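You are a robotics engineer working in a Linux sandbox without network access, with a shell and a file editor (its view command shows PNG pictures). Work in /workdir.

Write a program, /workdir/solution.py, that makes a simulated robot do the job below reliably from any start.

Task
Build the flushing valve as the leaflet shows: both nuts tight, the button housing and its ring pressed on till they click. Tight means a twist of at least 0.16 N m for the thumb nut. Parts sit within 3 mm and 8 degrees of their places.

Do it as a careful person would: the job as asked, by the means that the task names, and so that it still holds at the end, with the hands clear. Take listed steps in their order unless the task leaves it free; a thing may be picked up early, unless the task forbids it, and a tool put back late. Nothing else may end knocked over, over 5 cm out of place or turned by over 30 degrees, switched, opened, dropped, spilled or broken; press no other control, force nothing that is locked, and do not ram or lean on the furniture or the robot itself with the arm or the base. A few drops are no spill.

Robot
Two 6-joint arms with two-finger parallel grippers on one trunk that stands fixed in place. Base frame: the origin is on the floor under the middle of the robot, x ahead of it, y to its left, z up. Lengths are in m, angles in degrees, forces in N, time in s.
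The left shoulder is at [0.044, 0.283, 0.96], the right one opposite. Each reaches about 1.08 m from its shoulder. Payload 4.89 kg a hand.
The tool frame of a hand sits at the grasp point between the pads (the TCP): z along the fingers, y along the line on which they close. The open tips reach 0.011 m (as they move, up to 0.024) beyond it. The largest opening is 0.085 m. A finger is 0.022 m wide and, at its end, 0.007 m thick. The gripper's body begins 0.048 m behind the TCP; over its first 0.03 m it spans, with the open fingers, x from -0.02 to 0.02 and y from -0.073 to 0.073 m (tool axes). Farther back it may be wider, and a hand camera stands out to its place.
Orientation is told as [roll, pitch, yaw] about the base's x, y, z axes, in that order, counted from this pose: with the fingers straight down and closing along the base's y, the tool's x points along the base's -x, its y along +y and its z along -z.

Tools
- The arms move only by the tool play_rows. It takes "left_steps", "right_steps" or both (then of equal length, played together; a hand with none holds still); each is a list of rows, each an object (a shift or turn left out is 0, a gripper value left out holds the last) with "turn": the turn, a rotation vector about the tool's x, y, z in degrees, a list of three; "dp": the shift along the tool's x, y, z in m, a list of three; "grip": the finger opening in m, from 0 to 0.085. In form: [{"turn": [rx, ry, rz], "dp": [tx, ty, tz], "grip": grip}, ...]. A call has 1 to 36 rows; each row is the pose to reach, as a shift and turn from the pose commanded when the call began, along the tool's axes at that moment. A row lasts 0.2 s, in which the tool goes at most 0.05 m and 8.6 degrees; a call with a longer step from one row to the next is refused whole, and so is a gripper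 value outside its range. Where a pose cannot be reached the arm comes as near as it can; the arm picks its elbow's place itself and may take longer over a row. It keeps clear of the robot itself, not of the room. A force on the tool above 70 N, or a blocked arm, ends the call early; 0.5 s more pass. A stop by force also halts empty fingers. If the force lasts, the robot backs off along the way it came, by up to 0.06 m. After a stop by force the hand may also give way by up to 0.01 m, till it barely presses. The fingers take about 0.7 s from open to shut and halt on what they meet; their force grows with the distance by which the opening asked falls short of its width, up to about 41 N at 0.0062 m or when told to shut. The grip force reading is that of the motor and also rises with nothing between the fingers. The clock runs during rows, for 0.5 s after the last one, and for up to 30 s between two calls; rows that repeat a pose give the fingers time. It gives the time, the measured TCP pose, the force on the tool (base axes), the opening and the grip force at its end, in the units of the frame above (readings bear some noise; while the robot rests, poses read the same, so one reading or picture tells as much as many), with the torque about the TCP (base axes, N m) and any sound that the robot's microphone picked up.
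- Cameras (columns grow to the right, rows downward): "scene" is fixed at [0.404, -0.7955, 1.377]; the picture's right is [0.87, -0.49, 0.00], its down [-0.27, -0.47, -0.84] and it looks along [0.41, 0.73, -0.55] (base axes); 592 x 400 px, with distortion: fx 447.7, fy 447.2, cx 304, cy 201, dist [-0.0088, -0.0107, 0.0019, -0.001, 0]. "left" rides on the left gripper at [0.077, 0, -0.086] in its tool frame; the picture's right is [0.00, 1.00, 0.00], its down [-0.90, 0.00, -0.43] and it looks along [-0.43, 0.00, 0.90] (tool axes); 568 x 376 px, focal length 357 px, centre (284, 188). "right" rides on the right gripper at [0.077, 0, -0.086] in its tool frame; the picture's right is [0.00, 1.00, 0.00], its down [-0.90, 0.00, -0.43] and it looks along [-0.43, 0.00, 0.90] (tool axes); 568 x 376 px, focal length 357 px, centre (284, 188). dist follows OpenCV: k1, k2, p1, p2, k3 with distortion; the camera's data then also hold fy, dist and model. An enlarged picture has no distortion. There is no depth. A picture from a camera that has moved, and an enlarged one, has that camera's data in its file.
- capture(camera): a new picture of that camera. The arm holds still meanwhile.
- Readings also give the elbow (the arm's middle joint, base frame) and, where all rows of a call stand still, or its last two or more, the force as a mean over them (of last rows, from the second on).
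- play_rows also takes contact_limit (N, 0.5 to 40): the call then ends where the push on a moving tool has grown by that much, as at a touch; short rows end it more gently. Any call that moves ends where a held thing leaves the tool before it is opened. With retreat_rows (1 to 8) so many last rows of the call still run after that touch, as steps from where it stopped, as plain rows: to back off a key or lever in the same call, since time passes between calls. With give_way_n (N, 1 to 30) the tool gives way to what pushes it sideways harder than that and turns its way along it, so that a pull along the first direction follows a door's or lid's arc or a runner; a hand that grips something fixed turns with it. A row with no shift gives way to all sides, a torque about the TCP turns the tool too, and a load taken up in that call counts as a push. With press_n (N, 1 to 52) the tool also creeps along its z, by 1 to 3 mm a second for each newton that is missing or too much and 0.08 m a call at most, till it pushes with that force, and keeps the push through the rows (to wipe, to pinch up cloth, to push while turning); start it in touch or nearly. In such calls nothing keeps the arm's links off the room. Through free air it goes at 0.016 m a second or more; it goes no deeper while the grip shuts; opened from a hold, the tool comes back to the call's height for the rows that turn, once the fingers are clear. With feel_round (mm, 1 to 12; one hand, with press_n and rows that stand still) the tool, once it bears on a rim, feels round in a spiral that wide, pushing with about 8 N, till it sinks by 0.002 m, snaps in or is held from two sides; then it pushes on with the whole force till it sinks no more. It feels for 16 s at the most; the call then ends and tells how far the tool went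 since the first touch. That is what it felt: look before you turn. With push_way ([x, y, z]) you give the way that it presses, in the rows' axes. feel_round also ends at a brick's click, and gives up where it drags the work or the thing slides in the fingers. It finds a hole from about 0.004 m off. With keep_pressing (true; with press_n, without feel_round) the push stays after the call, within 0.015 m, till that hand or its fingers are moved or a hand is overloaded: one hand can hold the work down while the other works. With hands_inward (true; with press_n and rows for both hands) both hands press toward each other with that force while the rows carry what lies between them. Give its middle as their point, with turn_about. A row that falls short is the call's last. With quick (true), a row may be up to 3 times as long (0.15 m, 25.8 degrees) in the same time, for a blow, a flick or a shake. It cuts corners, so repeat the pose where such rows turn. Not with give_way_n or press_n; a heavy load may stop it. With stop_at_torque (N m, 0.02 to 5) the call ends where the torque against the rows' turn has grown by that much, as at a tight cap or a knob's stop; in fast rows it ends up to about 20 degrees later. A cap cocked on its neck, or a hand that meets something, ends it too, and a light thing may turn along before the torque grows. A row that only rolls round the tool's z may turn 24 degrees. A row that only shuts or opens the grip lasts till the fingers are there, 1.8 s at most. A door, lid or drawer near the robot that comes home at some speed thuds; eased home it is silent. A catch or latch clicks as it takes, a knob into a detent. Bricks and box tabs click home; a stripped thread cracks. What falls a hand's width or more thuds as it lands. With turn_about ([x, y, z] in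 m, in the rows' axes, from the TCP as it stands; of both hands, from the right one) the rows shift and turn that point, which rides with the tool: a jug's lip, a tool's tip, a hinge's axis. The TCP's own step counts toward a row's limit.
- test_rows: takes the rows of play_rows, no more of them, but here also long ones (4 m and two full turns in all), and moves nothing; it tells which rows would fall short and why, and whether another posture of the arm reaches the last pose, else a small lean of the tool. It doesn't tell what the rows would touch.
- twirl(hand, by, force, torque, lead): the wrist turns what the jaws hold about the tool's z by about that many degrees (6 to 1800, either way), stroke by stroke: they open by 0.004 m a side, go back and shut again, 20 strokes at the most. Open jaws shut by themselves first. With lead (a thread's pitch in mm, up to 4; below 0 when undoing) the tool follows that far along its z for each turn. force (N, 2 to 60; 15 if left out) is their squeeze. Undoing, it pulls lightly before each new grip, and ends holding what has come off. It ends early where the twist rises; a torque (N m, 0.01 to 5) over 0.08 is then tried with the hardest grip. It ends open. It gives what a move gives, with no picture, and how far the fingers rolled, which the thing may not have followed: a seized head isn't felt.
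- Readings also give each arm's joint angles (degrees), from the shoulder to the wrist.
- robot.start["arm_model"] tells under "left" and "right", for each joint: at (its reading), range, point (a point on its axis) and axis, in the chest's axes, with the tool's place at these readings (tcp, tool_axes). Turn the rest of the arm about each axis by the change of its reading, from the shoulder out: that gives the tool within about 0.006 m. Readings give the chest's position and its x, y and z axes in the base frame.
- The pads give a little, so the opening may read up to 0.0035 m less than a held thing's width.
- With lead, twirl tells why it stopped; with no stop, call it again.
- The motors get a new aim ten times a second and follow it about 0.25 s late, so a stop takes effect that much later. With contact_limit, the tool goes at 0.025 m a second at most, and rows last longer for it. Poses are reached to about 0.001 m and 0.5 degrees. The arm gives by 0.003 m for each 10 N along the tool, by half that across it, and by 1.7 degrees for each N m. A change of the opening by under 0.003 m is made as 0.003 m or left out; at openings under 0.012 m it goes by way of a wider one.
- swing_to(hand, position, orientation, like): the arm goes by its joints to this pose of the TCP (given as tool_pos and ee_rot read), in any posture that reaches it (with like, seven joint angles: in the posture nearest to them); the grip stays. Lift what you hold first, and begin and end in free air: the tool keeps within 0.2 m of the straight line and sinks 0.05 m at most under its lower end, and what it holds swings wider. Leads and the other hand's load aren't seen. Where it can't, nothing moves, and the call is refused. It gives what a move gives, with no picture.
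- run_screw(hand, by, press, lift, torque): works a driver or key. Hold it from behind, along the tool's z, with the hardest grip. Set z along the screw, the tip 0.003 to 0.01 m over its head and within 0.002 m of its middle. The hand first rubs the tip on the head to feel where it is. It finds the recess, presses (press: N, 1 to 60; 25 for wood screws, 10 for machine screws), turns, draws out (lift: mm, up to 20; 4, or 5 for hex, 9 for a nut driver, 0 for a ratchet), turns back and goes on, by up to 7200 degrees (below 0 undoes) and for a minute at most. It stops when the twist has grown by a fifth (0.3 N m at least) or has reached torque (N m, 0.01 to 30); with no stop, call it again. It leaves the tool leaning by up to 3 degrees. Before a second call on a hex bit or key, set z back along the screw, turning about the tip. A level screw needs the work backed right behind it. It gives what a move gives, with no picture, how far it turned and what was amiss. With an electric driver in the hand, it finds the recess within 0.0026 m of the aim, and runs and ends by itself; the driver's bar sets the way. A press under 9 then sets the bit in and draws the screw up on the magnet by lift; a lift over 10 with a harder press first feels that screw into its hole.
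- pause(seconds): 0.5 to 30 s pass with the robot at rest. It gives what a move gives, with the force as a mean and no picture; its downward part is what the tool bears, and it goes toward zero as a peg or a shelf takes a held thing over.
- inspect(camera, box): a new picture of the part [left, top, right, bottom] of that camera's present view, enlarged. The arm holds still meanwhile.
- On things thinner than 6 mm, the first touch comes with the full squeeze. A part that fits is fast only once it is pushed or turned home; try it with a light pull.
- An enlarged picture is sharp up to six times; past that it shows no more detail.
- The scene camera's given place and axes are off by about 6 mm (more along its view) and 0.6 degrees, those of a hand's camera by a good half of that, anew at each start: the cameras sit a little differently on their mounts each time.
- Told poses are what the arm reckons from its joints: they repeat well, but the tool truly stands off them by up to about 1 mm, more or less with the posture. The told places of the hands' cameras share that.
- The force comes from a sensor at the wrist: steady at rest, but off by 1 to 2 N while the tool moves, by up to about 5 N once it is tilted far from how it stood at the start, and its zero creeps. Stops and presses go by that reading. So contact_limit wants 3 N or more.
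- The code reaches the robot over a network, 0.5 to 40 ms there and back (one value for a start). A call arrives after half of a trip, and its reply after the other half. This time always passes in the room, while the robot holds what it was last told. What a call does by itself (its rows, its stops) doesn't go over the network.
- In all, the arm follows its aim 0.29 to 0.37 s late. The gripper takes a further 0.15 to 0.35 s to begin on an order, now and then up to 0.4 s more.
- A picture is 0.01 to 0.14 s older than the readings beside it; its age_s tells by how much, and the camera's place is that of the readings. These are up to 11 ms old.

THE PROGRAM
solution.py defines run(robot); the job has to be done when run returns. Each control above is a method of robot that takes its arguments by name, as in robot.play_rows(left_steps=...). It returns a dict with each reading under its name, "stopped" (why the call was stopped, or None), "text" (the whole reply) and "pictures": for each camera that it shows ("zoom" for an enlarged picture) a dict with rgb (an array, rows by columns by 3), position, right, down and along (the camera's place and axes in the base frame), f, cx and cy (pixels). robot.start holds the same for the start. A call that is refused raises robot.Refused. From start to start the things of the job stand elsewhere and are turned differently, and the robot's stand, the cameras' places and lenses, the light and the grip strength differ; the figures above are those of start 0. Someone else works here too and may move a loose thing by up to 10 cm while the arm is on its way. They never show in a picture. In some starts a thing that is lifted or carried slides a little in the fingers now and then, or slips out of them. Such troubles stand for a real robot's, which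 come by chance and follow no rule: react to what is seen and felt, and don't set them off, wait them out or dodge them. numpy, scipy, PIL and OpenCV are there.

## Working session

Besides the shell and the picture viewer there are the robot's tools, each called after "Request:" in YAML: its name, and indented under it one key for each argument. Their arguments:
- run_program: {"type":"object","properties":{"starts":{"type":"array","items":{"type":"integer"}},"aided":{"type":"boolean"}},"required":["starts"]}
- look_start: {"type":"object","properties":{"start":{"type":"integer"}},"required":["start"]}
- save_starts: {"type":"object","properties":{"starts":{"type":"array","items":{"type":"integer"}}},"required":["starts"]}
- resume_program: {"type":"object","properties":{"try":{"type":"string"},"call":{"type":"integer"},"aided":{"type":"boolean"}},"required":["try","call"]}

Start 0 reads:
t: 0.0
left_tool_pos: [0.5588, 0.2281, 1.0689]
left_ee_rot: [0.0, -0.1, 0.0]
left_contact_force: [0.0, 0.0, 0.0]
left_ft_torque: [0.0, 0.0, 0.0]
left_finger_gap: 0.0852
left_grasp_force: 0.0
left_joint angles: [6.5, 4.3, 0.0, 96.4, 100.8, 90.0, 6.5]
left_elbow: [0.0911, 0.4089, 1.3839]
right_tool_pos: [0.5712, -0.2831, 1.0352]
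right_ee_rot: [0.0, 0.0, 0.0]
right_contact_force: [0.0, 0.0, 0.0]
right_ft_torque: [0.0, 0.0, 0.0]
right_finger_gap: 0.0852
right_grasp_force: 0.0
right_joint angles: [0.4, 4.7, 0.0, 101.0, 105.7, 90.0, 0.4]
right_elbow: [0.095, -0.4131, 1.3839]
chest position: [0.0001, 0.0001, 0.9599]
chest axes: [[1.0, -0.0004, 0.0], [0.0004, 1.0, 0.0], [0.0, 0.0, 1.0]]
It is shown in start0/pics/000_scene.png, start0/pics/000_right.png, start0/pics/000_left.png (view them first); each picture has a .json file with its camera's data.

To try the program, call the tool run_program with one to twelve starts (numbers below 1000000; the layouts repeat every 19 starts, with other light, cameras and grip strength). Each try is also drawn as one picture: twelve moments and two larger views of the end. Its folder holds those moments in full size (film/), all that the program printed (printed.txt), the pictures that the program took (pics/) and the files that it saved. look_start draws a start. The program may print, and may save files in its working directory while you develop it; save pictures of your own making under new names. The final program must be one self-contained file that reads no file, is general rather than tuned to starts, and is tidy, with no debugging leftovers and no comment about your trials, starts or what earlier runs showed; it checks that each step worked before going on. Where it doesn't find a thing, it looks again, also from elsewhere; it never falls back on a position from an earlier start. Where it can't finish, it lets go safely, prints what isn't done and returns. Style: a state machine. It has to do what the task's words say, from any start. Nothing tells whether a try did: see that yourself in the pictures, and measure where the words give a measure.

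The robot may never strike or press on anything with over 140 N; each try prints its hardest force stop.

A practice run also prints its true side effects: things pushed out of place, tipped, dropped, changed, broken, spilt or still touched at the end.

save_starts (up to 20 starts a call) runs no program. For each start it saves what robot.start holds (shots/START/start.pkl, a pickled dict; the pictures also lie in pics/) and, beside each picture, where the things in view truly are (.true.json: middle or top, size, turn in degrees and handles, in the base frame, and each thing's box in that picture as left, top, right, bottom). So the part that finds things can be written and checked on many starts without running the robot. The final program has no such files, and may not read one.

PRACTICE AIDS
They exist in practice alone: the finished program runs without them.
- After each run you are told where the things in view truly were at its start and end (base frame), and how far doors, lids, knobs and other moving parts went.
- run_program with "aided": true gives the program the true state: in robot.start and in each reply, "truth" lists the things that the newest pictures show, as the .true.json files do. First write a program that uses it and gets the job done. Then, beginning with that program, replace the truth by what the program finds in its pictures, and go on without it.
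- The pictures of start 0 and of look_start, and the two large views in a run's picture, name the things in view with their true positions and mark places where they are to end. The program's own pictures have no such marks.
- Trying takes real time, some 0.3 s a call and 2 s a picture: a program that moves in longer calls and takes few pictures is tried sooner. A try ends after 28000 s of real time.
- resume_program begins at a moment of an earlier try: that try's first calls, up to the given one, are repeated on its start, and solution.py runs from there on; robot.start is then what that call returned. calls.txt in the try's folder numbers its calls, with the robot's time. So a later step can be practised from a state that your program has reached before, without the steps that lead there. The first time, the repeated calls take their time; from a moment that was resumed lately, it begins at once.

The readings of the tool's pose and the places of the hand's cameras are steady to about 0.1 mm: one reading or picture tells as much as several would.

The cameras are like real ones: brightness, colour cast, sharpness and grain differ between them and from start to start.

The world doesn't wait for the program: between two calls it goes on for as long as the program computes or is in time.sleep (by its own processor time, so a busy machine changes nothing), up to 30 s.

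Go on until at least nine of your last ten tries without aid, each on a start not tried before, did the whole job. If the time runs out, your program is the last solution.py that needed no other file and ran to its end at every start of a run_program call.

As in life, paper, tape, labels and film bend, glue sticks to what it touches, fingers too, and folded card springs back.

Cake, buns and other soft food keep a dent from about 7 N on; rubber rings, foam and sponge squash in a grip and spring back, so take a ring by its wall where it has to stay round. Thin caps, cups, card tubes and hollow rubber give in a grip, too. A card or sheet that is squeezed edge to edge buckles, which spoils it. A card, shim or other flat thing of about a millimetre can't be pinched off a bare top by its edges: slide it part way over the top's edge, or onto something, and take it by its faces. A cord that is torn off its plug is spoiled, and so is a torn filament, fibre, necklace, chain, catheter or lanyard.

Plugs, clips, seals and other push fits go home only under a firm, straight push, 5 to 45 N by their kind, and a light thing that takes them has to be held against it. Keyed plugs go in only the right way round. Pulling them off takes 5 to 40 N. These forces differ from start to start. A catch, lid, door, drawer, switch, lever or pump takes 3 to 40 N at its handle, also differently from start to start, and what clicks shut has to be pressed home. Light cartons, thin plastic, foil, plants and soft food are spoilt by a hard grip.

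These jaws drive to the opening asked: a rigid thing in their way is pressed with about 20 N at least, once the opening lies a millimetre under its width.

```bash
cd /workdir; ls -laR . | head -50; cat start0/pics/*.json; nproc; free -g; python3 -c "import cv2, scipy, numpy; print(cv2.__version__, scipy.__version__, numpy.__version__)"
```

```text
.:
total 16
drwxr-xr-x  4 agent agent 4096 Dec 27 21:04 .
drwxr-xr-x 22 root  root  4096 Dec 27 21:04 ..
drwxr-xr-x  2 agent agent 4096 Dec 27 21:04 pics
drwxr-xr-x  3 agent agent 4096 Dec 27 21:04 start0

./pics:
total 8
drwxr-xr-x 2 agent agent 4096 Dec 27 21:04 .
drwxr-xr-x 4 agent agent 4096 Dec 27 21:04 ..

./start0:
total 12
drwxr-xr-x 3 agent agent 4096 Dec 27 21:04 .
drwxr-xr-x 4 agent agent 4096 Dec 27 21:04 ..
drwxr-xr-x 2 agent agent 4096 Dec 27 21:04 pics

./start0/pics:
total 996
drwxr-xr-x 2 agent agent   4096 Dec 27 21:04 .
drwxr-xr-x 3 agent agent   4096 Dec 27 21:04 ..
-rw-r--r-- 1 agent agent    197 Jan  1  1970 000_left.json
-rw-r--r-- 1 agent agent 270323 Jan  1  1970 000_left.png
-rw-r--r-- 1 agent agent    197 Jan  1  1970 000_right.json
-rw-r--r-- 1 agent agent 329452 Jan  1  1970 000_right.png
-rw-r--r-- 1 agent agent    276 Jan  1  1970 000_scene.json
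-rw-r--r-- 1 agent agent 395305 Jan  1  1970 000_scene.png
{"position": [0.4821, 0.2274, 1.1554], "right": [-0.0021, 1.0, -0.0017], "down": [0.9022, 0.0026, 0.4313], "along": [0.4312, -0.0006, -0.9022], "f": 357.4, "cx": 284.0, "cy": 188.0, "age_s": 0.123}{"position": [0.4939, -0.2817, 1.1205], "right": [-0.002, 1.0, -0.0022], "down": [0.9028, 0.0028, 0.4301], "along": [0.4301, -0.0011, -0.9028], "f": 357.4, "cx": 284.0, "cy": 188.0, "age_s": 0.093}{"position": [0.404, -0.7955, 1.377], "right": [0.8703, -0.4926, 0.0], "down": [-0.2687, -0.4748, -0.8381], "along": [0.4128, 0.7294, -0.5456], "f": 447.7, "cx": 304.0, "cy": 201.0, "fy": 447.2, "dist": [-0.0088, -0.0107, 0.0019, -0.001, 0], "model": "radial", "age_s": 0.105}2
               total        used        free      shared  buff/cache   available
Mem:               3           0           3           0           0           3
Swap:              0           0           0
4.12.0 1.16.1 2.3.5
```

View /workdir/start0/pics/000_scene.png

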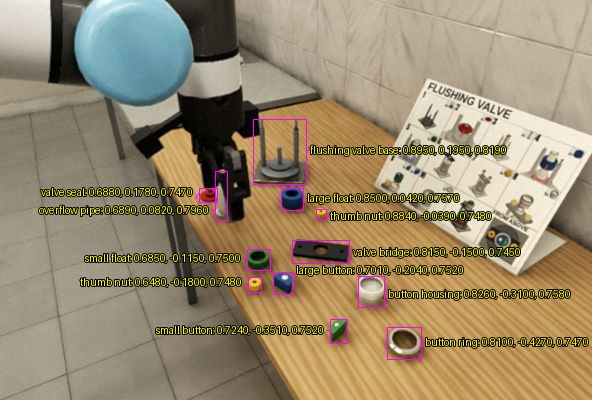

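View /workdir/start0/pics/000_right.png

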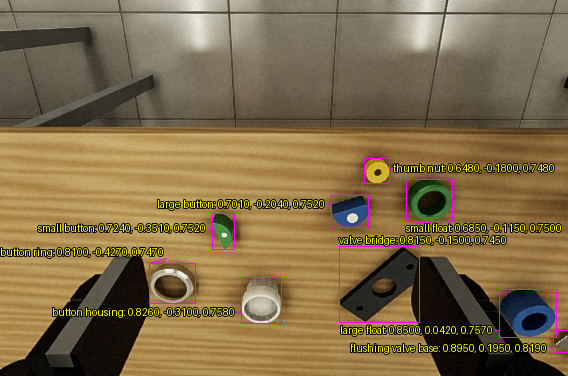

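View /workdir/start0/pics/000_left.png

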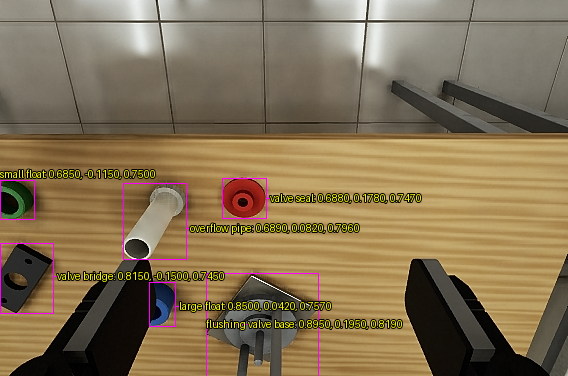

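Request:
save_starts:
  starts: [0,1,2,3,4,5,6,7,8,9,10,11,12,13,14,15,16,17,18]

```text
shots/0: start.pkl, pics/000_scene.true.json, pics/000_right.true.json, pics/000_left.true.json
shots/1: start.pkl, pics/000_scene.true.json, pics/000_right.true.json, pics/000_left.true.json
shots/2: start.pkl, pics/000_scene.true.json, pics/000_right.true.json, pics/000_left.true.json
shots/3: start.pkl, pics/000_scene.true.json, pics/000_right.true.json, pics/000_left.true.json
shots/4: start.pkl, pics/000_scene.true.json, pics/000_right.true.json, pics/000_left.true.json
shots/5: start.pkl, pics/000_scene.true.json, pics/000_right.true.json, pics/000_left.true.json
shots/6: start.pkl, pics/000_scene.true.json, pics/000_right.true.json, pics/000_left.true.json
shots/7: start.pkl, pics/000_scene.true.json, pics/000_right.true.json, pics/000_left.true.json
shots/8: start.pkl, pics/000_scene.true.json, pics/000_right.true.json, pics/000_left.true.json
shots/9: start.pkl, pics/000_scene.true.json, pics/000_right.true.json, pics/000_left.true.json
shots/10: start.pkl, pics/000_scene.true.json, pics/000_right.true.json, pics/000_left.true.json
shots/11: start.pkl, pics/000_scene.true.json, pics/000_right.true.json, pics/000_left.true.json
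shots/12: start.pkl, pics/000_scene.true.json, pics/000_right.true.json, pics/000_left.true.json
shots/13: start.pkl, pics/000_scene.true.json, pics/000_right.true.json, pics/000_left.true.json
shots/14: start.pkl, pics/000_scene.true.json, pics/000_right.true.json, pics/000_left.true.json
shots/15: start.pkl, pics/000_scene.true.json, pics/000_right.true.json, pics/000_left.true.json
shots/16: start.pkl, pics/000_scene.true.json, pics/000_right.true.json, pics/000_left.true.json
shots/17: start.pkl, pics/000_scene.true.json, pics/000_right.true.json, pics/000_left.true.json
shots/18: start.pkl, pics/000_scene.true.json, pics/000_right.true.json, pics/000_left.true.json
```

```bash
cd /workdir; ls -R shots/0; cat shots/0/pics/*scene*.true.json; python3 -c "
import pickle
d=pickle.load(open('shots/0/start.pkl','rb'))
for k,v in d.items():
    if k=='pictures':
        for c,p in v.items(): print(c,{a:(b if a!='rgb' else b.shape) for a,b in p.items()})
    else: print(k,':',v)
"
```

```text
shots/0:
pics
start.pkl

shots/0/pics:
000_left.json
000_left.png
000_left.true.json
000_right.json
000_right.png
000_right.true.json
000_scene.json
000_scene.png
000_scene.true.json
{"time_s": 0.0, "things": [{"name": "flushing valve base", "centre": [0.895, 0.195, 0.819], "size": [0.136, 0.116, 0.159], "yaw": -33.0, "tilt": 0, "foot_top_z": [0.74, 0.899], "box": [253, 119, 306, 184]}, {"name": "valve seal", "centre": [0.688, 0.178, 0.747], "size": [0.056, 0.056, 0.014], "yaw": 80.0, "tilt": 0, "foot_top_z": [0.74, 0.754], "box": [199, 188, 217, 202]}, {"name": "overflow pipe", "centre": [0.689, 0.082, 0.796], "size": [0.042, 0.042, 0.113], "yaw": -177.0, "tilt": 0, "foot_top_z": [0.74, 0.853], "box": [215, 171, 227, 220]}, {"name": "large float", "centre": [0.85, 0.042, 0.757], "size":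 [0.054, 0.054, 0.034], "yaw": -159.0, "tilt": 0, "foot_top_z": [0.74, 0.774], "box": [281, 188, 303, 210]}, {"name": "small float", "centre": [0.685, -0.115, 0.75], "size": [0.046, 0.046, 0.02], "yaw": -19.0, "tilt": 0, "foot_top_z": [0.74, 0.76], "box": [247, 249, 270, 270]}, {"name": "valve bridge", "centre": [0.815, -0.15, 0.745], "size": [0.116, 0.048, 0.01], "yaw": -40.0, "tilt": 0, "foot_top_z": [0.74, 0.75], "box": [292, 240, 349, 263]}, {"name": "large button", "centre": [0.701, -0.204, 0.752], "size": [0.024, 0.04, 0.024], "yaw": -161.0, "tilt": 0, "foot_top_z": [0.74, 0.764], "box": [273, 272, 292, 294]}, {"name": "small button", "centre": [0.724, -0.351, 0.752], "size": [0.016, 0.039, 0.024], "yaw": 109.0, "tilt": 0, "foot_top_z": [0.74, 0.764], "box": [330, 319, 347, 343]}, {"name": "thumb nut", "centre": [0.884, -0.039, 0.748], "size": [0.025, 0.025, 0.017], "yaw": -146.0, "tilt": 0, "foot_top_z": [0.74, 0.757], "box": [316, 209, 326, 219]}, {"name": "thumb nut", "centre": [0.648, -0.18, 0.748], "size": [0.025, 0.025, 0.017], "yaw": -72.0, "tilt": 0, "foot_top_z": [0.74, 0.757], "box": [248, 277, 261, 292]}, {"name": "button housing", "centre": [0.826, -0.31, 0.758], "size": [0.049, 0.049, 0.036], "yaw": 152.0, "tilt": 0, "foot_top_z": [0.74, 0.776], "box": [358, 276, 384, 307]}, {"name": "button ring", "centre": [0.81, -0.427, 0.747], "size": [0.056, 0.056, 0.015], "yaw": -167.0, "tilt": 0, "foot_top_z": [0.74, 0.755], "box": [387, 327, 421, 359]}]}stopped : None
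text : t: 0.0
left_tool_pos: [0.5588, 0.2281, 1.0689]
left_ee_rot: [0.0, -0.1, 0.0]
left_contact_force: [0.0, 0.0, 0.0]
left_ft_torque: [0.0, 0.0, 0.0]
left_finger_gap: 0.0852
left_grasp_force: 0.0
left_joint angles: [6.5, 4.3, 0.0, 96.4, 100.8, 90.0, 6.5]
left_elbow: [0.0911, 0.4089, 1.3839]
right_tool_pos: [0.5712, -0.2831, 1.0352]
right_ee_rot: [0.0, 0.0, 0.0]
right_contact_force: [0.0, 0.0, 0.0]
right_ft_torque: [0.0, 0.0, 0.0]
right_finger_gap: 0.0852
right_grasp_force: 0.0
right_joint angles: [0.4, 4.7, 0.0, 101.0, 105.7, 90.0, 0.4]
right_elbow: [0.095, -0.4131, 1.3839]
chest position: [0.0001, 0.0001, 0.9599]
chest axes: [[1.0, -0.0004, 0.0], [0.0004, 1.0, 0.0], [0.0, 0.0, 1.0]]
t : 0.0
left_tool_pos : [0.5588, 0.2281, 1.0689]
left_ee_rot : [0.0, -0.1, 0.0]
left_contact_force : [0.0, 0.0, 0.0]
left_ft_torque : [0.0, 0.0, 0.0]
left_finger_gap : 0.0852
left_grasp_force : 0.0
left_joint angles : [6.5, 4.3, 0.0, 96.4, 100.8, 90.0, 6.5]
left_elbow : [0.0911, 0.4089, 1.3839]
right_tool_pos : [0.5712, -0.2831, 1.0352]
right_ee_rot : [0.0, 0.0, 0.0]
right_contact_force : [0.0, 0.0, 0.0]
right_ft_torque : [0.0, 0.0, 0.0]
right_finger_gap : 0.0852
right_grasp_force : 0.0
right_joint angles : [0.4, 4.7, 0.0, 101.0, 105.7, 90.0, 0.4]
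right_elbow : [0.095, -0.4131, 1.3839]
chest position : [0.0001, 0.0001, 0.9599]
chest axes : [[1.0, -0.0004, 0.0], [0.0004, 1.0, 0.0], [0.0, 0.0, 1.0]]
scene {'position': array([ 0.404 , -0.7955,  1.377 ]), 'right': array([ 0.8703, -0.4926,  0.    ]), 'down': array([-0.2687, -0.4748, -0.8381]), 'along': array([ 0.4128,  0.7294, -0.5456]), 'f': 447.7, 'cx': 304.0, 'cy': 201.0, 'fy': 447.2, 'dist': array([-0.0088, -0.0107,  0.0019, -0.001 ,  0.    ]), 'model': 'radial', 'age_s': 0.105, 'rgb': (400, 592, 3)}
right {'position': array([ 0.4939, -0.2817,  1.1205]), 'right': array([-0.002 ,  1.    , -0.0022]), 'down': array([0.9028, 0.0028, 0.4301]), 'along': array([ 0.4301, -0.0011, -0.9028]), 'f': 357.4, 'cx': 284.0, 'cy': 188.0, 'age_s': 0.093, 'rgb': (376, 568, 3)}
left {'position': array([0.4821, 0.2274, 1.1554]), 'right': array([-0.0021,  1.    , -0.0017]), 'down': array([0.9022, 0.0026, 0.4313]), 'along': array([ 4.312e-01, -6.000e-04, -9.022e-01]), 'f': 357.4, 'cx': 284.0, 'cy': 188.0, 'age_s': 0.123, 'rgb': (376, 568, 3)}
arm_model : {'left': {'at': [6.5, 4.29, 0.0, 96.42, 100.79, 90.01, 6.5], 'range': [[-170.0, 170.0], [-95.0, 112.0], [0.0, 0.0], [2.0, 164.0], [-66.0, 273.0], [-170.0, 170.0], [-175.0, 175.0]], 'point': [[0.06, 0.42, 0.0], [0.0444, 0.2829, 0.0], [0.0444, 0.2829, 0.0], [0.0908, 0.4094, 0.4238], [0.4735, 0.3659, 0.3509], [0.4592, 0.2397, 0.3509], [0.5586, 0.2284, 0.2511]], 'axis': [[0.0, 0.0, -1.0], [0.1131, 0.9936, 0.0], [0.0, 0.0, 0.0], [0.1131, 0.9936, 0.0], [-0.1131, -0.9936, 0.0], [0.9936, -0.1131, 0.0013], [-0.0013, 0.0, 1.0]], 'slides': [False, False, False, False, False, False, False], 'tcp': [0.5588, 0.2284, 0.109], 'tool_axes': [[-1.0, -0.0001, -0.0013], [-0.0001, 1.0, 0.0], [0.0013, 0.0, -1.0]]}, 'right': {'at': [0.37, 4.72, 0.0, 101.02, 105.74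, 90.04, 0.36], 'range': [[-170.0, 170.0], [-95.0, 112.0], [0.0, 0.0], [2.0, 164.0], [-66.0, 273.0], [-170.0, 170.0], [-175.0, 175.0]], 'point': [[0.06, -0.42, 0.0], [0.0591, -0.282, 0.0], [0.0591, -0.282, 0.0], [0.0949, -0.4128, 0.4236], [0.4722, -0.4103, 0.3172], [0.4714, -0.2833, 0.3172], [0.5714, -0.2827, 0.2173]], 'axis': [[0.0, 0.0, 1.0], [-0.0065, 1.0, 0.0], [0.0, 0.0, 0.0], [-0.0065, 1.0, 0.0], [0.0065, -1.0, 0.0], [-1.0, -0.0065, -0.0001], [0.0001, -0.0007, -1.0]], 'slides': [False, False, False, False, False, False, False], 'tcp': [0.5714, -0.2828, 0.0752], 'tool_axes': [[-1.0, -0.0002, -0.0001], [-0.0002, 1.0, -0.0007], [0.0001, -0.0007, -1.0]]}}
```

```bash
cd /workdir; python3 -c "
import json,pickle
for s in range(19):
    d=pickle.load(open(f'shots/{s}/start.pkl','rb'))
    print('START',s,d['left_tool_pos'],d['left_ee_rot'],d['right_tool_pos'],d['right_ee_rot'],d['chest position'], d['pictures']['scene']['position'],d['pictures']['scene']['along'],d['pictures']['left']['f'],d['pictures']['right']['f'],d['pictures']['left']['rgb'].shape)
    T={}
    for c in ['scene','left','right']:
        for t in json.load(open(f'shots/{s}/pics/000_{c}.true.json'))['things']:
            T[(t['name'],tuple(t['centre']))]=t
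    for k,t in sorted(T.items()):
        print('   ',t['name'],t['centre'],t['size'],t['yaw'],t['foot_top_z'], {a:b for a,b in t.items() if a not in ('name','centre','size','yaw','foot_top_z','box','tilt')} or '')
" | head -140
python3 -c "
from PIL import Image
import pickle
for c in ['scene','left','right']:
  ims=[Image.fromarray(pickle.load(open(f'/workdir/shots/{s}/start.pkl','rb'))['pictures'][c]['rgb']) for s in range(19)]
  W=Image.new('RGB',(592*3,400*3))
  for k in range(2):
    for i,im in enumerate(ims[k*9:k*9+9]): W.paste(im,((i%3)*592,(i//3)*400))
    W.save(f'/tmp/m_{c}{k}.png')
"
```

```text
START 0 [0.5588, 0.2281, 1.0689] [0.0, -0.1, 0.0] [0.5712, -0.2831, 1.0352] [0.0, 0.0, 0.0] [0.0001, 0.0001, 0.9599] [ 0.404  -0.7955  1.377 ] [ 0.4128  0.7294 -0.5456] 357.4 357.4 (376, 568, 3)
    button housing [0.826, -0.31, 0.758] [0.049, 0.049, 0.036] 152.0 [0.74, 0.776] 
    button ring [0.81, -0.427, 0.747] [0.056, 0.056, 0.015] -167.0 [0.74, 0.755] 
    flushing valve base [0.895, 0.195, 0.819] [0.136, 0.116, 0.159] -33.0 [0.74, 0.899] 
    large button [0.701, -0.204, 0.752] [0.024, 0.04, 0.024] -161.0 [0.74, 0.764] 
    large float [0.85, 0.042, 0.757] [0.054, 0.054, 0.034] -159.0 [0.74, 0.774] 
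    overflow pipe [0.689, 0.082, 0.796] [0.042, 0.042, 0.113] -177.0 [0.74, 0.853] 
    small button [0.724, -0.351, 0.752] [0.016, 0.039, 0.024] 109.0 [0.74, 0.764] 
    small float [0.685, -0.115, 0.75] [0.046, 0.046, 0.02] -19.0 [0.74, 0.76] 
    thumb nut [0.648, -0.18, 0.748] [0.025, 0.025, 0.017] -72.0 [0.74, 0.757] 
    thumb nut [0.884, -0.039, 0.748] [0.025, 0.025, 0.017] -146.0 [0.74, 0.757] 
    valve bridge [0.815, -0.15, 0.745] [0.116, 0.048, 0.01] -40.0 [0.74, 0.75] 
    valve seal [0.688, 0.178, 0.747] [0.056, 0.056, 0.014] 80.0 [0.74, 0.754] 
START 1 [0.6135, 0.2637, 1.0498] [0.0, 0.0, 0.0] [0.5414, -0.3404, 1.0488] [0.0, 0.0, 0.1] [0.0, -0.0001, 0.96] [ 0.2938 -1.1173  1.5973] [ 0.389   0.6876 -0.6131] 357.4 357.4 (376, 568, 3)
    button housing [0.66, -0.556, 0.758] [0.049, 0.049, 0.036] -88.0 [0.74, 0.776] 
    button ring [0.723, -0.406, 0.747] [0.056, 0.056, 0.015] 168.0 [0.74, 0.755] 
    flushing valve base [0.811, -0.158, 0.819] [0.136, 0.116, 0.159] 103.0 [0.74, 0.899] 
    large button [0.929, -0.125, 0.752] [0.024, 0.04, 0.024] 41.0 [0.74, 0.764] 
    large float [0.779, 0.092, 0.757] [0.054, 0.054, 0.034] -138.0 [0.74, 0.774] 
    overflow pipe [0.649, 0.034, 0.796] [0.042, 0.042, 0.113] 62.0 [0.74, 0.853] 
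    small button [0.643, -0.447, 0.752] [0.016, 0.039, 0.024] -37.0 [0.74, 0.764] 
    small float [0.898, -0.024, 0.75] [0.046, 0.046, 0.02] 41.0 [0.74, 0.76] 
    thumb nut [0.76, -0.024, 0.748] [0.025, 0.025, 0.017] -74.0 [0.74, 0.757] 
    thumb nut [0.803, -0.303, 0.748] [0.025, 0.025, 0.017] 67.0 [0.74, 0.757] 
    valve bridge [0.908, -0.344, 0.745] [0.116, 0.048, 0.01] 143.0 [0.74, 0.75] 
    valve seal [0.913, 0.128, 0.747] [0.056, 0.056, 0.014] -48.0 [0.74, 0.754] 
START 2 [0.5287, 0.1876, 1.0309] [0.0, -0.1, -0.1] [0.6431, -0.2532, 1.0749] [0.0, 0.0, 0.0] [-0.0002, -0.0, 0.9601] [ 0.3107 -1.4295  1.7636] [ 0.3011  0.7785 -0.5507] 357.4 357.4 (376, 568, 3)
    button housing [0.666, -0.347, 0.758] [0.049, 0.049, 0.036] 47.0 [0.74, 0.776] 
    button ring [0.868, -0.398, 0.747] [0.056, 0.056, 0.015] 57.0 [0.74, 0.755] 
    flushing valve base [0.946, -0.035, 0.819] [0.136, 0.116, 0.159] 95.0 [0.74, 0.899] 
    large button [0.808, -0.01, 0.752] [0.024, 0.04, 0.024] 148.0 [0.74, 0.764] 
    large float [0.904, 0.127, 0.757] [0.054, 0.054, 0.034] 49.0 [0.74, 0.774] 
    overflow pipe [0.692, 0.05, 0.796] [0.042, 0.042, 0.113] -40.0 [0.74, 0.853] 
    small button [0.775, -0.464, 0.752] [0.016, 0.039, 0.024] -157.0 [0.74, 0.764] 
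    small float [0.756, 0.292, 0.75] [0.046, 0.046, 0.02] -40.0 [0.74, 0.76] 
    thumb nut [0.681, -0.208, 0.748] [0.025, 0.025, 0.017] 44.0 [0.74, 0.757] 
    thumb nut [0.748, -0.378, 0.748] [0.025, 0.025, 0.017] 88.0 [0.74, 0.757] 
    valve bridge [0.776, -0.208, 0.745] [0.116, 0.048, 0.01] -53.0 [0.74, 0.75] 
    valve seal [0.677, -0.052, 0.747] [0.056, 0.056, 0.014] 172.0 [0.74, 0.754] 
START 3 [0.5499, 0.1074, 1.0996] [0.0, -0.1, 0.0] [0.5162, -0.3131, 1.0595] [0.0, 0.0, 0.0] [-0.0, -0.0001, 0.96] [ 0.5317 -0.6041  1.611 ] [ 0.2495  0.5086 -0.824 ] 357.4 357.4 (376, 568, 3)
    button housing [0.966, -0.087, 0.758] [0.049, 0.049, 0.036] -113.0 [0.74, 0.776] 
    button ring [0.878, -0.391, 0.747] [0.056, 0.056, 0.015] -113.0 [0.74, 0.755] 
    flushing valve base [0.822, -0.119, 0.819] [0.136, 0.116, 0.159] 113.0 [0.74, 0.899] 
    large button [0.685, -0.161, 0.752] [0.024, 0.04, 0.024] 10.0 [0.74, 0.764] 
    large float [0.855, 0.132, 0.757] [0.054, 0.054, 0.034] -138.0 [0.74, 0.774] 
    overflow pipe [0.95, 0.048, 0.796] [0.042, 0.042, 0.113] 100.0 [0.74, 0.853] 
    small button [0.977, -0.4, 0.752] [0.016, 0.039, 0.024] -128.0 [0.74, 0.764] 
    small float [0.692, 0.138, 0.75] [0.046, 0.046, 0.02] 162.0 [0.74, 0.76] 
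    thumb nut [0.653, -0.391, 0.748] [0.025, 0.025, 0.017] 6.0 [0.74, 0.757] 
    thumb nut [0.787, -0.362, 0.748] [0.025, 0.025, 0.017] 140.0 [0.74, 0.757] 
    valve bridge [0.972, -0.211, 0.745] [0.116, 0.048, 0.01] 81.0 [0.74, 0.75] 
    valve seal [0.858, 0.015, 0.747] [0.056, 0.056, 0.014] -92.0 [0.74, 0.754] 
START 4 [0.5511, 0.1059, 1.005] [-0.1, 0.0, 0.0] [0.6204, -0.3826, 1.0803] [-0.1, 0.0, 0.0] [0.0, -0.0001, 0.9601] [0.5401 0.4537 1.5707] [ 0.3177 -0.5521 -0.7709] 357.4 357.4 (376, 568, 3)
    button housing [0.672, -0.372, 0.758] [0.049, 0.049, 0.036] 119.0 [0.74, 0.776] 
    button ring [0.819, -0.53, 0.747] [0.056, 0.056, 0.015] 6.0 [0.74, 0.755] 
    flushing valve base [0.944, -0.124, 0.819] [0.136, 0.116, 0.159] 152.0 [0.74, 0.899] 
    large button [0.905, -0.325, 0.752] [0.024, 0.04, 0.024] -119.0 [0.74, 0.764] 
    large float [0.728, 0.181, 0.757] [0.054, 0.054, 0.034] -172.0 [0.74, 0.774] 
    overflow pipe [0.735, -0.193, 0.796] [0.042, 0.042, 0.113] -109.0 [0.74, 0.853] 
    small button [0.96, -0.345, 0.752] [0.016, 0.039, 0.024] -11.0 [0.74, 0.764] 
    small float [0.767, 0.049, 0.75] [0.046, 0.046, 0.02] -45.0 [0.74, 0.76] 
    thumb nut [0.671, -0.09, 0.748] [0.025, 0.025, 0.017] 152.0 [0.74, 0.757] 
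    thumb nut [0.742, -0.127, 0.748] [0.025, 0.025, 0.017] -104.0 [0.74, 0.757] 
    valve bridge [0.912, -0.444, 0.745] [0.116, 0.048, 0.01] 169.0 [0.74, 0.75] 
    valve seal [0.884, 0.117, 0.747] [0.056, 0.056, 0.014] 175.0 [0.74, 0.754] 
START 5 [0.5574, 0.0587, 1.0347] [0.0, 0.1, 0.0] [0.5723, -0.3591, 1.0802] [0.0, 0.0, 0.0] [0.0, 0.0001, 0.9602] [0.6948 0.4399 1.5395] [ 0.184  -0.5832 -0.7912] 357.4 357.4 (376, 568, 3)
    button housing [0.688, -0.469, 0.758] [0.049, 0.049, 0.036] -178.0 [0.74, 0.776] 
    button ring [0.894, -0.413, 0.747] [0.056, 0.056, 0.015] -66.0 [0.74, 0.755] 
    flushing valve base [0.905, -0.267, 0.819] [0.136, 0.116, 0.159] -99.0 [0.74, 0.899] 
    large button [0.711, -0.164, 0.752] [0.024, 0.04, 0.024] 96.0 [0.74, 0.764] 
    large float [0.922, -0.053, 0.757] [0.054, 0.054, 0.034] 0.0 [0.74, 0.774] 
    overflow pipe [0.729, 0.113, 0.796] [0.042, 0.042, 0.113] -155.0 [0.74, 0.853] 
    small button [0.669, -0.347, 0.752] [0.016, 0.039, 0.024] -71.0 [0.74, 0.764] 
    small float [0.681, 0.193, 0.75] [0.046, 0.046, 0.02] 172.0 [0.74, 0.76] 
    thumb nut [0.737, -0.214, 0.748] [0.025, 0.025, 0.017] 97.0 [0.74, 0.757] 
    thumb nut [0.825, -0.034, 0.748] [0.025, 0.025, 0.017] -144.0 [0.74, 0.757] 
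    valve bridge [0.755, -0.059, 0.745] [0.116, 0.048, 0.01] 84.0 [0.74, 0.75] 
    valve seal [0.637, -0.034, 0.747] [0.056, 0.056, 0.014] 122.0 [0.74, 0.754] 
START 6 [0.5089, 0.2349, 1.0324] [0.0, 0.0, 0.0] [0.6982, -0.3405, 1.0049] [0.0, 0.0, 0.0] [0.0001, -0.0, 0.96] [0.54   0.6119 1.5017] [ 0.2814 -0.6068 -0.7434] 357.4 357.4 (376, 568, 3)
    button housing [0.766, -0.38, 0.758] [0.049, 0.049, 0.036] -113.0 [0.74, 0.776] 
    button ring [0.699, -0.217, 0.747] [0.056, 0.056, 0.015] 90.0 [0.74, 0.755] 
    flushing valve base [0.83, -0.088, 0.819] [0.136, 0.116, 0.159] 6.0 [0.74, 0.899] 
    large button [0.98, 0.041, 0.752] [0.024, 0.04, 0.024] 136.0 [0.74, 0.764] 
    large float [0.754, 0.191, 0.757] [0.054, 0.054, 0.034] -133.0 [0.74, 0.774] 
    overflow pipe [0.689, -0.013, 0.796] [0.042, 0.042, 0.113] -118.0 [0.74, 0.853] 
    small button [0.698, -0.114, 0.752] [0.016, 0.039, 0.024] -83.0 [0.74, 0.764] 
    small float [0.72, 0.078, 0.75] [0.046, 0.046, 0.02] -116.0 [0.74, 0.76] 
    thumb nut [0.841, 0.138, 0.748] [0.025, 0.025, 0.017] -74.0 [0.74, 0.757] 
    thumb nut [0.862, -0.228, 0.748] [0.025, 0.025, 0.017] 119.0 [0.74, 0.757] 
    valve bridge [0.937, -0.335, 0.745] [0.116, 0.048, 0.01] -38.0 [0.74, 0.75] 
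    valve seal [0.697, 0.353, 0.747] [0.056, 0.056, 0.014] -159.0 [0.74, 0.754] 
START 7 [0.576, 0.214, 1.0511] [0.0, -0.1, 0.0] [0.5059, -0.242, 1.0886] [0.0, 0.0, -0.1] [-0.0001, 0.0001, 0.96] [ 0.5389 -0.4237  1.6449] [ 0.2624  0.3969 -0.8795] 357.4 357.4 (376, 568, 3)
    button housing [0.769, -0.173, 0.758] [0.049, 0.049, 0.036] 80.0 [0.74, 0.776] 
    button ring [0.748, -0.34, 0.747] [0.056, 0.056, 0.015] 7.0 [0.74, 0.755] 
    flushing valve base [0.902, -0.069, 0.819] [0.136, 0.116, 0.159] -33.0 [0.74, 0.899] 
    large button [0.824, 0.191, 0.752] [0.024, 0.04, 0.024] -134.0 [0.74, 0.764] 
    large float [0.74, 0.172, 0.757] [0.054, 0.054, 0.034] -68.0 [0.74, 0.774] 
    overflow pipe [0.925, 0.1, 0.796] [0.042, 0.042, 0.113] -167.0 [0.74, 0.853] 
    small button [0.689, -0.183, 0.752] [0.016, 0.039, 0.024] -127.0 [0.74, 0.764] 
    small float [0.74, 0.028, 0.75] [0.046, 0.046, 0.02] 84.0 [0.74, 0.76] 
    thumb nut [0.781, -0.111, 0.748] [0.025, 0.025, 0.017] -70.0 [0.74, 0.757] 
    thumb nut [0.791, 0.095, 0.748] [0.025, 0.025, 0.017] -16.0 [0.74, 0.757] 
    valve bridge [0.872, -0.234, 0.745] [0.116, 0.048, 0.01] -83.0 [0.74, 0.75] 
    valve seal [0.706, 0.366, 0.747] [0.056, 0.056, 0.014] -127.0 [0.74, 0.754] 
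START 8 [0.6665, 0.2419, 1.0619] [0.0, 0.0, 0.0] [0.6824, -0.3593, 1.046] [-0.1, 0.0, 0.0] [0.0002, -0.0001, 0.9601] [0.4295 0.7308 1.4559] [ 0.395  -0.624  -0.6742] 357.4 357.4 (376, 568, 3)
    button housing [0.834, -0.277, 0.758] [0.049, 0.049, 0.036] 115.0 [0.74, 0.776] 
    button ring [0.713, -0.324, 0.747] [0.056, 0.056, 0.015] 104.0 [0.74, 0.755] 
    flushing valve base [0.887, 0.035, 0.819] [0.136, 0.116, 0.159] 98.0 [0.74, 0.899] 
    large button [0.841, -0.122, 0.752] [0.024, 0.04, 0.024] -148.0 [0.74, 0.764] 
    large float [0.856, 0.163, 0.757] [0.054, 0.054, 0.034] -125.0 [0.74, 0.774] 
    overflow pipe [0.966, 0.299, 0.796] [0.042, 0.042, 0.113] 64.0 [0.74, 0.853] 
    small button [0.736, -0.028, 0.752] [0.016, 0.039, 0.024] 30.0 [0.74, 0.764] 
    small float [0.741, 0.471, 0.75] [0.046, 0.046, 0.02] 96.0 [0.74, 0.76] 
    thumb nut [0.716, -0.081, 0.748] [0.025, 0.025, 0.017] 173.0 [0.74, 0.757] 
    thumb nut [0.743, -0.204, 0.748] [0.025, 0.025, 0.017] 102.0 [0.74, 0.757] 
    valve bridge [0.959, -0.16, 0.745] [0.116, 0.048, 0.01] 36.0 [0.74, 0.75] 
    valve seal [0.707, 0.129, 0.747] [0.056, 0.056, 0.014] -40.0 [0.74, 0.754] 
START 9 [0.5432, 0.1382, 0.9934] [0.0, 0.0, 0.0] [0.5906, -0.3987, 1.0423] [0.0, 0.0, 0.0] [0.0002, -0.0002, 0.9599] [ 0.5957 -0.8808  1.433 ] [ 0.1673  0.7259 -0.6671] 357.4 357.4 (376, 568, 3)
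    button housing [0.728, -0.415, 0.758] [0.049, 0.049, 0.036] -107.0 [0.74, 0.776] 
    button ring [0.753, -0.317, 0.747] [0.056, 0.056, 0.015] 137.0 [0.74, 0.755] 
    flushing valve base [0.862, -0.182, 0.819] [0.136, 0.116, 0.159] 79.0 [0.74, 0.899] 
    large button [0.752, 0.038, 0.752] [0.024, 0.04, 0.024] -8.0 [0.74, 0.764] 
    large float [0.702, -0.172, 0.757] [0.054, 0.054, 0.034] -133.0 [0.74, 0.774] 
    overflow pipe [1.015, 0.043, 0.796] [0.042, 0.042, 0.113] -30.0 [0.74, 0.853] 
    small button [0.876, -0.537, 0.752] [0.016, 0.039, 0.024] 151.0 [0.74, 0.764] 
    small float [0.706, -0.044, 0.75] [0.046, 0.046, 0.02] 17.0 [0.74, 0.76] 
    thumb nut [0.643, -0.345, 0.748] [0.025, 0.025, 0.017] -154.0 [0.74, 0.757] 
    thumb nut [0.852, -0.005, 0.748] [0.025, 0.025, 0.017] 78.0 [0.74, 0.757] 
    valve bridge [0.954, -0.356, 0.745] [0.116, 0.048, 0.01] 70.0 [0.74, 0.75] 
    valve seal [0.728, 0.146, 0.747] [0.056, 0.056, 0.014] -68.0 [0.74, 0.754] 
START 10 [0.548, 0.1192, 1.0628] [0.0, 0.0, -0.1] [0.655, -0.3383, 1.0968] [0.0, 0.1, 0.0] [0.0001, 0.0001, 0.9601] [ 0.573  -0.8334  1.4402] [ 0.1943  0.6998 -0.6874] 357.4 357.4 (376, 568, 3)
    button housing [0.792, -0.456, 0.758] [0.049, 0.049, 0.036] 133.0 [0.74, 0.776] 
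    button ring [0.753, -0.296, 0.747] [0.056, 0.056, 0.015] -87.0 [0.74, 0.755] 
    flushing valve base [0.71, -0.13, 0.819] [0.136, 0.116, 0.159] -134.0 [0.74, 0.899] 
    large button [0.677, 0.056, 0.752] [0.024, 0.04, 0.024] 22.0 [0.74, 0.764] 
    large float [0.714, 0.135, 0.757] [0.054, 0.054, 0.034] -176.0 [0.74, 0.774] 
    overflow pipe [1.007, 0.096, 0.796] [0.042, 0.042, 0.113] 30.0 [0.74, 0.853] 
    small button [0.912, -0.204, 0.752] [0.016, 0.039, 0.024] -81.0 [0.74, 0.764] 
    small float [0.889, 0.162, 0.75] [0.046, 0.046, 0.02] 140.0 [0.74, 0.76] 
    thumb nut [0.729, -0.392, 0.748] [0.025, 0.025, 0.017] 93.0 [0.74, 0.757] Exception ignored on flushing sys.stdout:
BrokenPipeError: [Errno 32] Broken pipe
```

View /tmp/m_scene0.png

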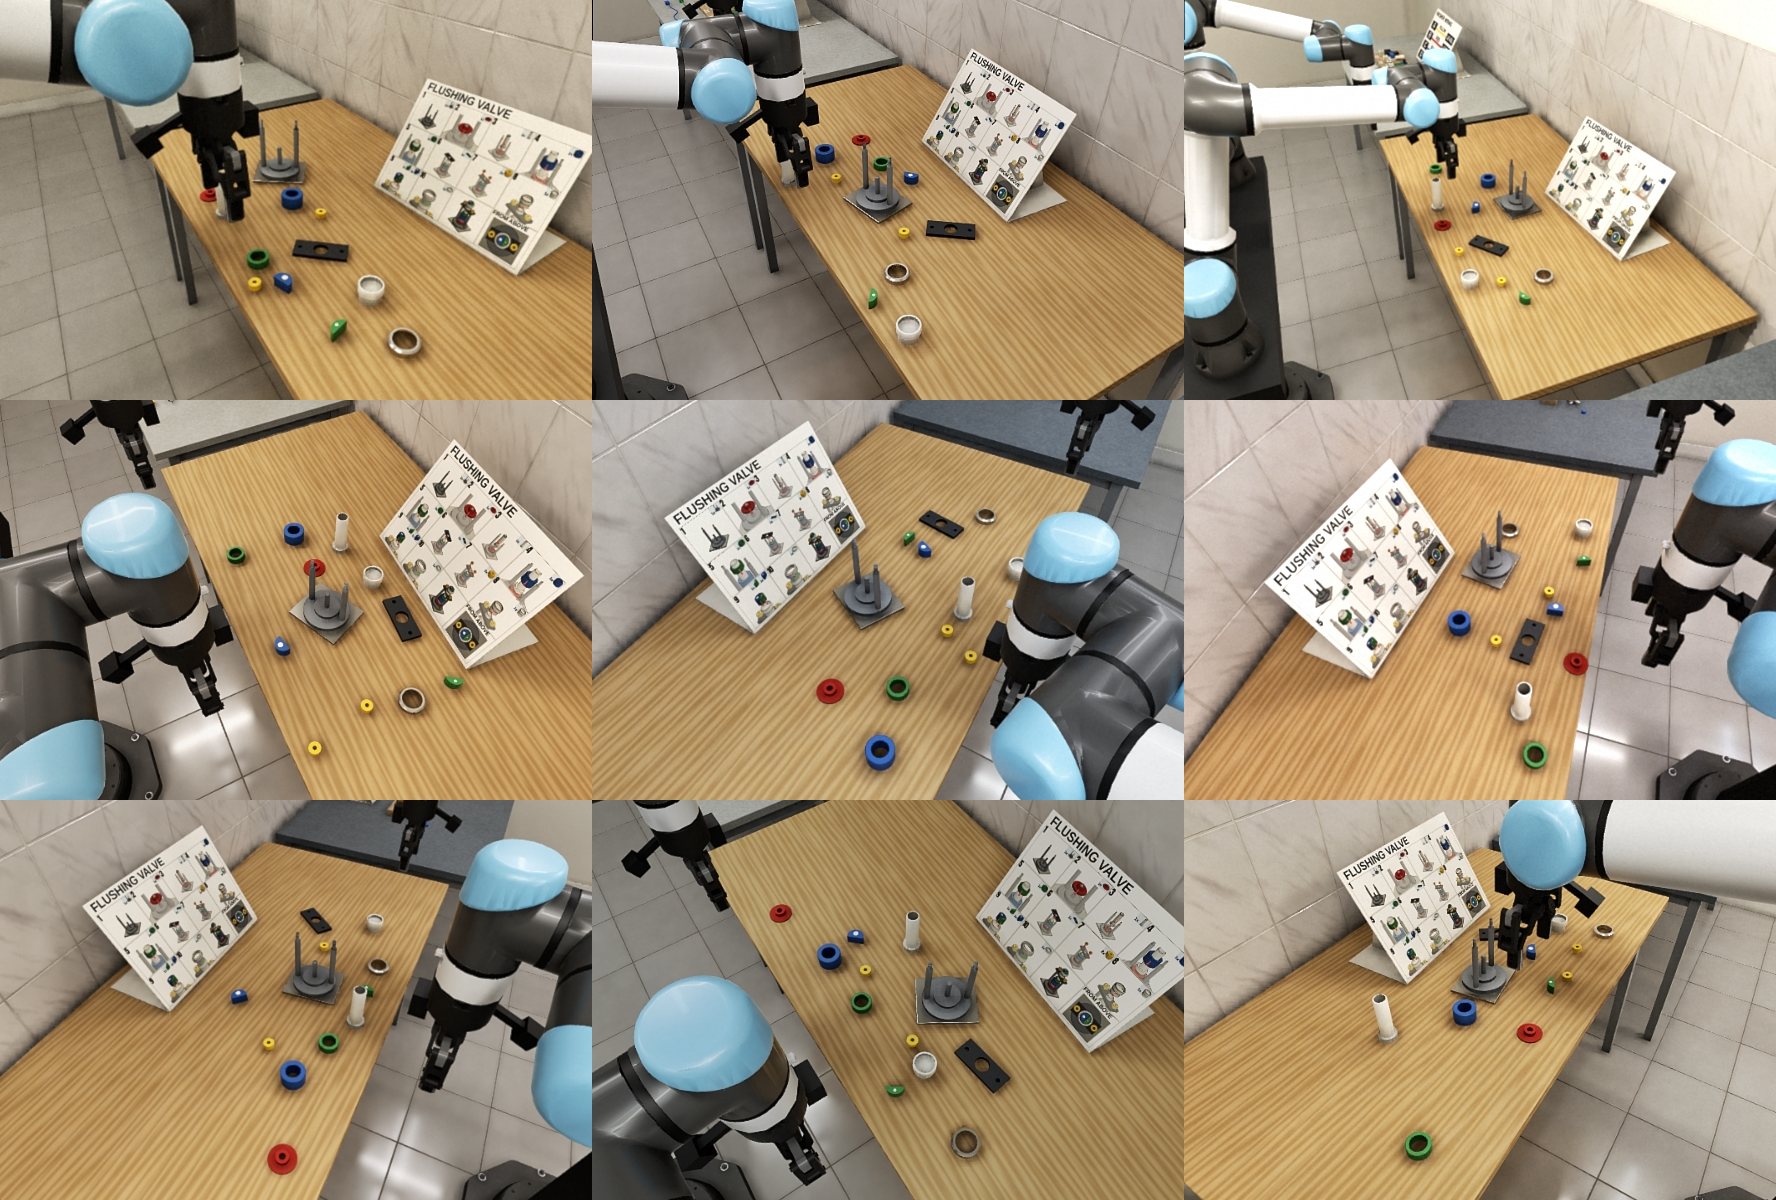

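```bash
cd /workdir; python3 -c "
import json,pickle
for s in range(19):
    d=pickle.load(open(f'shots/{s}/start.pkl','rb'))
    T={}
    for c in ['scene','left','right']:
        for t in json.load(open(f'shots/{s}/pics/000_{c}.true.json'))['things']:
            T[(t['name'],tuple(t['centre']))]=t
    print(s,len(T),' '.join('%s(%.2f,%.2f)'%(''.join(w[:2] for w in t['name'].split()),*t['centre'][:2]) for k,t in sorted(T.items())), [t['yaw'] for t in T.values() if 'base' in t['name']], set(t['foot_top_z'][0] for t in T.values()))
"
cat > solution.py <<'E'
import numpy as np
from PIL import Image
def run(robot):
    p = robot.inspect(camera="scene", box=[370,70,592,280])
    print(p["text"])
    z=p["pictures"]["zoom"]; print({k:(v if k!='rgb' else v.shape) for k,v in z.items()})
    r=robot.swing_to(hand="right", position=[0.75,-0.15,1.1], orientation=[0,-30,0])
    print(r["text"])
    r=robot.capture(camera="right")
    print(r["text"], r.keys())
    r=robot.capture(camera="scene")
    for b in ([0,0,284,188],[284,0,568,188],[0,188,284,376],[284,188,568,376],[142,94,426,282]):
        p = robot.inspect(camera="right", box=b)
        z=p["pictures"]["zoom"]; print({k:(v if k!='rgb' else v.shape) for k,v in z.items()})
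E
```

```text
0 12 buho(0.83,-0.31) buri(0.81,-0.43) flvaba(0.90,0.20) labu(0.70,-0.20) lafl(0.85,0.04) ovpi(0.69,0.08) smbu(0.72,-0.35) smfl(0.69,-0.12) thnu(0.65,-0.18) thnu(0.88,-0.04) vabr(0.81,-0.15) vase(0.69,0.18) [-33.0] {0.74}
1 12 buho(0.66,-0.56) buri(0.72,-0.41) flvaba(0.81,-0.16) labu(0.93,-0.12) lafl(0.78,0.09) ovpi(0.65,0.03) smbu(0.64,-0.45) smfl(0.90,-0.02) thnu(0.76,-0.02) thnu(0.80,-0.30) vabr(0.91,-0.34) vase(0.91,0.13) [103.0] {0.74}
2 12 buho(0.67,-0.35) buri(0.87,-0.40) flvaba(0.95,-0.04) labu(0.81,-0.01) lafl(0.90,0.13) ovpi(0.69,0.05) smbu(0.78,-0.46) smfl(0.76,0.29) thnu(0.68,-0.21) thnu(0.75,-0.38) vabr(0.78,-0.21) vase(0.68,-0.05) [95.0] {0.74}
3 12 buho(0.97,-0.09) buri(0.88,-0.39) flvaba(0.82,-0.12) labu(0.69,-0.16) lafl(0.85,0.13) ovpi(0.95,0.05) smbu(0.98,-0.40) smfl(0.69,0.14) thnu(0.65,-0.39) thnu(0.79,-0.36) vabr(0.97,-0.21) vase(0.86,0.01) [113.0] {0.74}
4 12 buho(0.67,-0.37) buri(0.82,-0.53) flvaba(0.94,-0.12) labu(0.91,-0.33) lafl(0.73,0.18) ovpi(0.73,-0.19) smbu(0.96,-0.34) smfl(0.77,0.05) thnu(0.67,-0.09) thnu(0.74,-0.13) vabr(0.91,-0.44) vase(0.88,0.12) [152.0] {0.74}
5 12 buho(0.69,-0.47) buri(0.89,-0.41) flvaba(0.91,-0.27) labu(0.71,-0.16) lafl(0.92,-0.05) ovpi(0.73,0.11) smbu(0.67,-0.35) smfl(0.68,0.19) thnu(0.74,-0.21) thnu(0.82,-0.03) vabr(0.76,-0.06) vase(0.64,-0.03) [-99.0] {0.74}
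6 12 buho(0.77,-0.38) buri(0.70,-0.22) flvaba(0.83,-0.09) labu(0.98,0.04) lafl(0.75,0.19) ovpi(0.69,-0.01) smbu(0.70,-0.11) smfl(0.72,0.08) thnu(0.84,0.14) thnu(0.86,-0.23) vabr(0.94,-0.34) vase(0.70,0.35) [6.0] {0.74}
7 12 buho(0.77,-0.17) buri(0.75,-0.34) flvaba(0.90,-0.07) labu(0.82,0.19) lafl(0.74,0.17) ovpi(0.93,0.10) smbu(0.69,-0.18) smfl(0.74,0.03) thnu(0.78,-0.11) thnu(0.79,0.10) vabr(0.87,-0.23) vase(0.71,0.37) [-33.0] {0.74}
8 12 buho(0.83,-0.28) buri(0.71,-0.32) flvaba(0.89,0.04) labu(0.84,-0.12) lafl(0.86,0.16) ovpi(0.97,0.30) smbu(0.74,-0.03) smfl(0.74,0.47) thnu(0.72,-0.08) thnu(0.74,-0.20) vabr(0.96,-0.16) vase(0.71,0.13) [98.0] {0.74}
9 12 buho(0.73,-0.41) buri(0.75,-0.32) flvaba(0.86,-0.18) labu(0.75,0.04) lafl(0.70,-0.17) ovpi(1.01,0.04) smbu(0.88,-0.54) smfl(0.71,-0.04) thnu(0.64,-0.34) thnu(0.85,-0.01) vabr(0.95,-0.36) vase(0.73,0.15) [79.0] {0.74}
10 12 buho(0.79,-0.46) buri(0.75,-0.30) flvaba(0.71,-0.13) labu(0.68,0.06) lafl(0.71,0.14) ovpi(1.01,0.10) smbu(0.91,-0.20) smfl(0.89,0.16) thnu(0.73,-0.39) thnu(0.86,-0.17) vabr(0.88,-0.09) vase(0.87,0.05) [-134.0] {0.74}
11 12 buho(0.78,-0.31) buri(0.77,-0.22) flvaba(0.86,0.03) labu(0.70,-0.05) lafl(0.83,0.22) ovpi(0.74,0.20) smbu(0.74,0.05) smfl(0.87,0.33) thnu(0.75,0.29) thnu(0.77,-0.13) vabr(0.87,-0.18) vase(0.78,0.40) [172.0] {0.74}
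12 12 buho(0.91,-0.38) buri(0.95,-0.27) flvaba(0.71,0.02) labu(0.78,-0.23) lafl(0.81,0.20) ovpi(0.84,-0.02) smbu(0.94,-0.03) smfl(0.68,0.16) thnu(0.72,-0.14) thnu(0.73,-0.26) vabr(0.99,-0.13) vase(0.93,0.07) [4.0] {0.74}
13 12 buho(0.89,-0.37) buri(0.74,-0.27) flvaba(0.80,-0.09) labu(0.77,0.02) lafl(0.78,0.33) ovpi(0.73,0.22) smbu(0.81,0.10) smfl(0.89,0.21) thnu(0.99,0.01) thnu(1.05,-0.14) vabr(0.95,-0.17) vase(0.70,0.33) [168.0] {0.74}
14 12 buho(0.75,-0.32) buri(0.79,-0.40) flvaba(0.89,0.03) labu(0.90,-0.26) lafl(0.81,0.22) ovpi(0.68,-0.20) smbu(0.99,-0.38) smfl(0.67,-0.03) thnu(0.75,-0.06) thnu(0.81,-0.21) vabr(0.91,-0.15) vase(0.70,0.23) [157.0] {0.74}
15 12 buho(0.86,-0.07) buri(0.70,-0.03) flvaba(0.84,0.13) labu(0.66,-0.21) lafl(0.91,0.26) ovpi(1.02,0.23) smbu(0.69,0.16) smfl(0.93,0.42) thnu(0.71,0.08) thnu(0.79,-0.10) vabr(1.00,0.09) vase(0.83,0.47) [-88.0] {0.74}
16 12 buho(0.86,-0.32) buri(0.80,-0.51) flvaba(0.91,-0.13) labu(0.71,-0.35) lafl(0.70,0.07) ovpi(0.87,0.12) smbu(0.80,0.06) smfl(0.76,-0.14) thnu(0.67,-0.15) thnu(0.73,-0.07) vabr(0.98,-0.43) vase(0.85,-0.00) [169.0] {0.74}
17 12 buho(0.71,-0.14) buri(0.70,-0.44) flvaba(0.94,-0.16) labu(0.68,-0.25) lafl(0.73,0.24) ovpi(0.87,0.02) smbu(0.72,-0.34) smfl(0.86,0.16) thnu(0.78,-0.17) thnu(0.94,0.03) vabr(0.86,-0.34) vase(0.73,0.03) [121.0] {0.74}
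18 12 buho(0.69,-0.26) buri(0.68,-0.44) flvaba(0.91,-0.04) labu(0.81,-0.33) lafl(0.91,0.13) ovpi(0.77,0.08) smbu(0.71,-0.11) smfl(0.77,-0.00) thnu(0.82,-0.24) thnu(0.88,-0.43) vabr(0.92,-0.34) vase(0.68,0.06) [9.0] {0.74}
```

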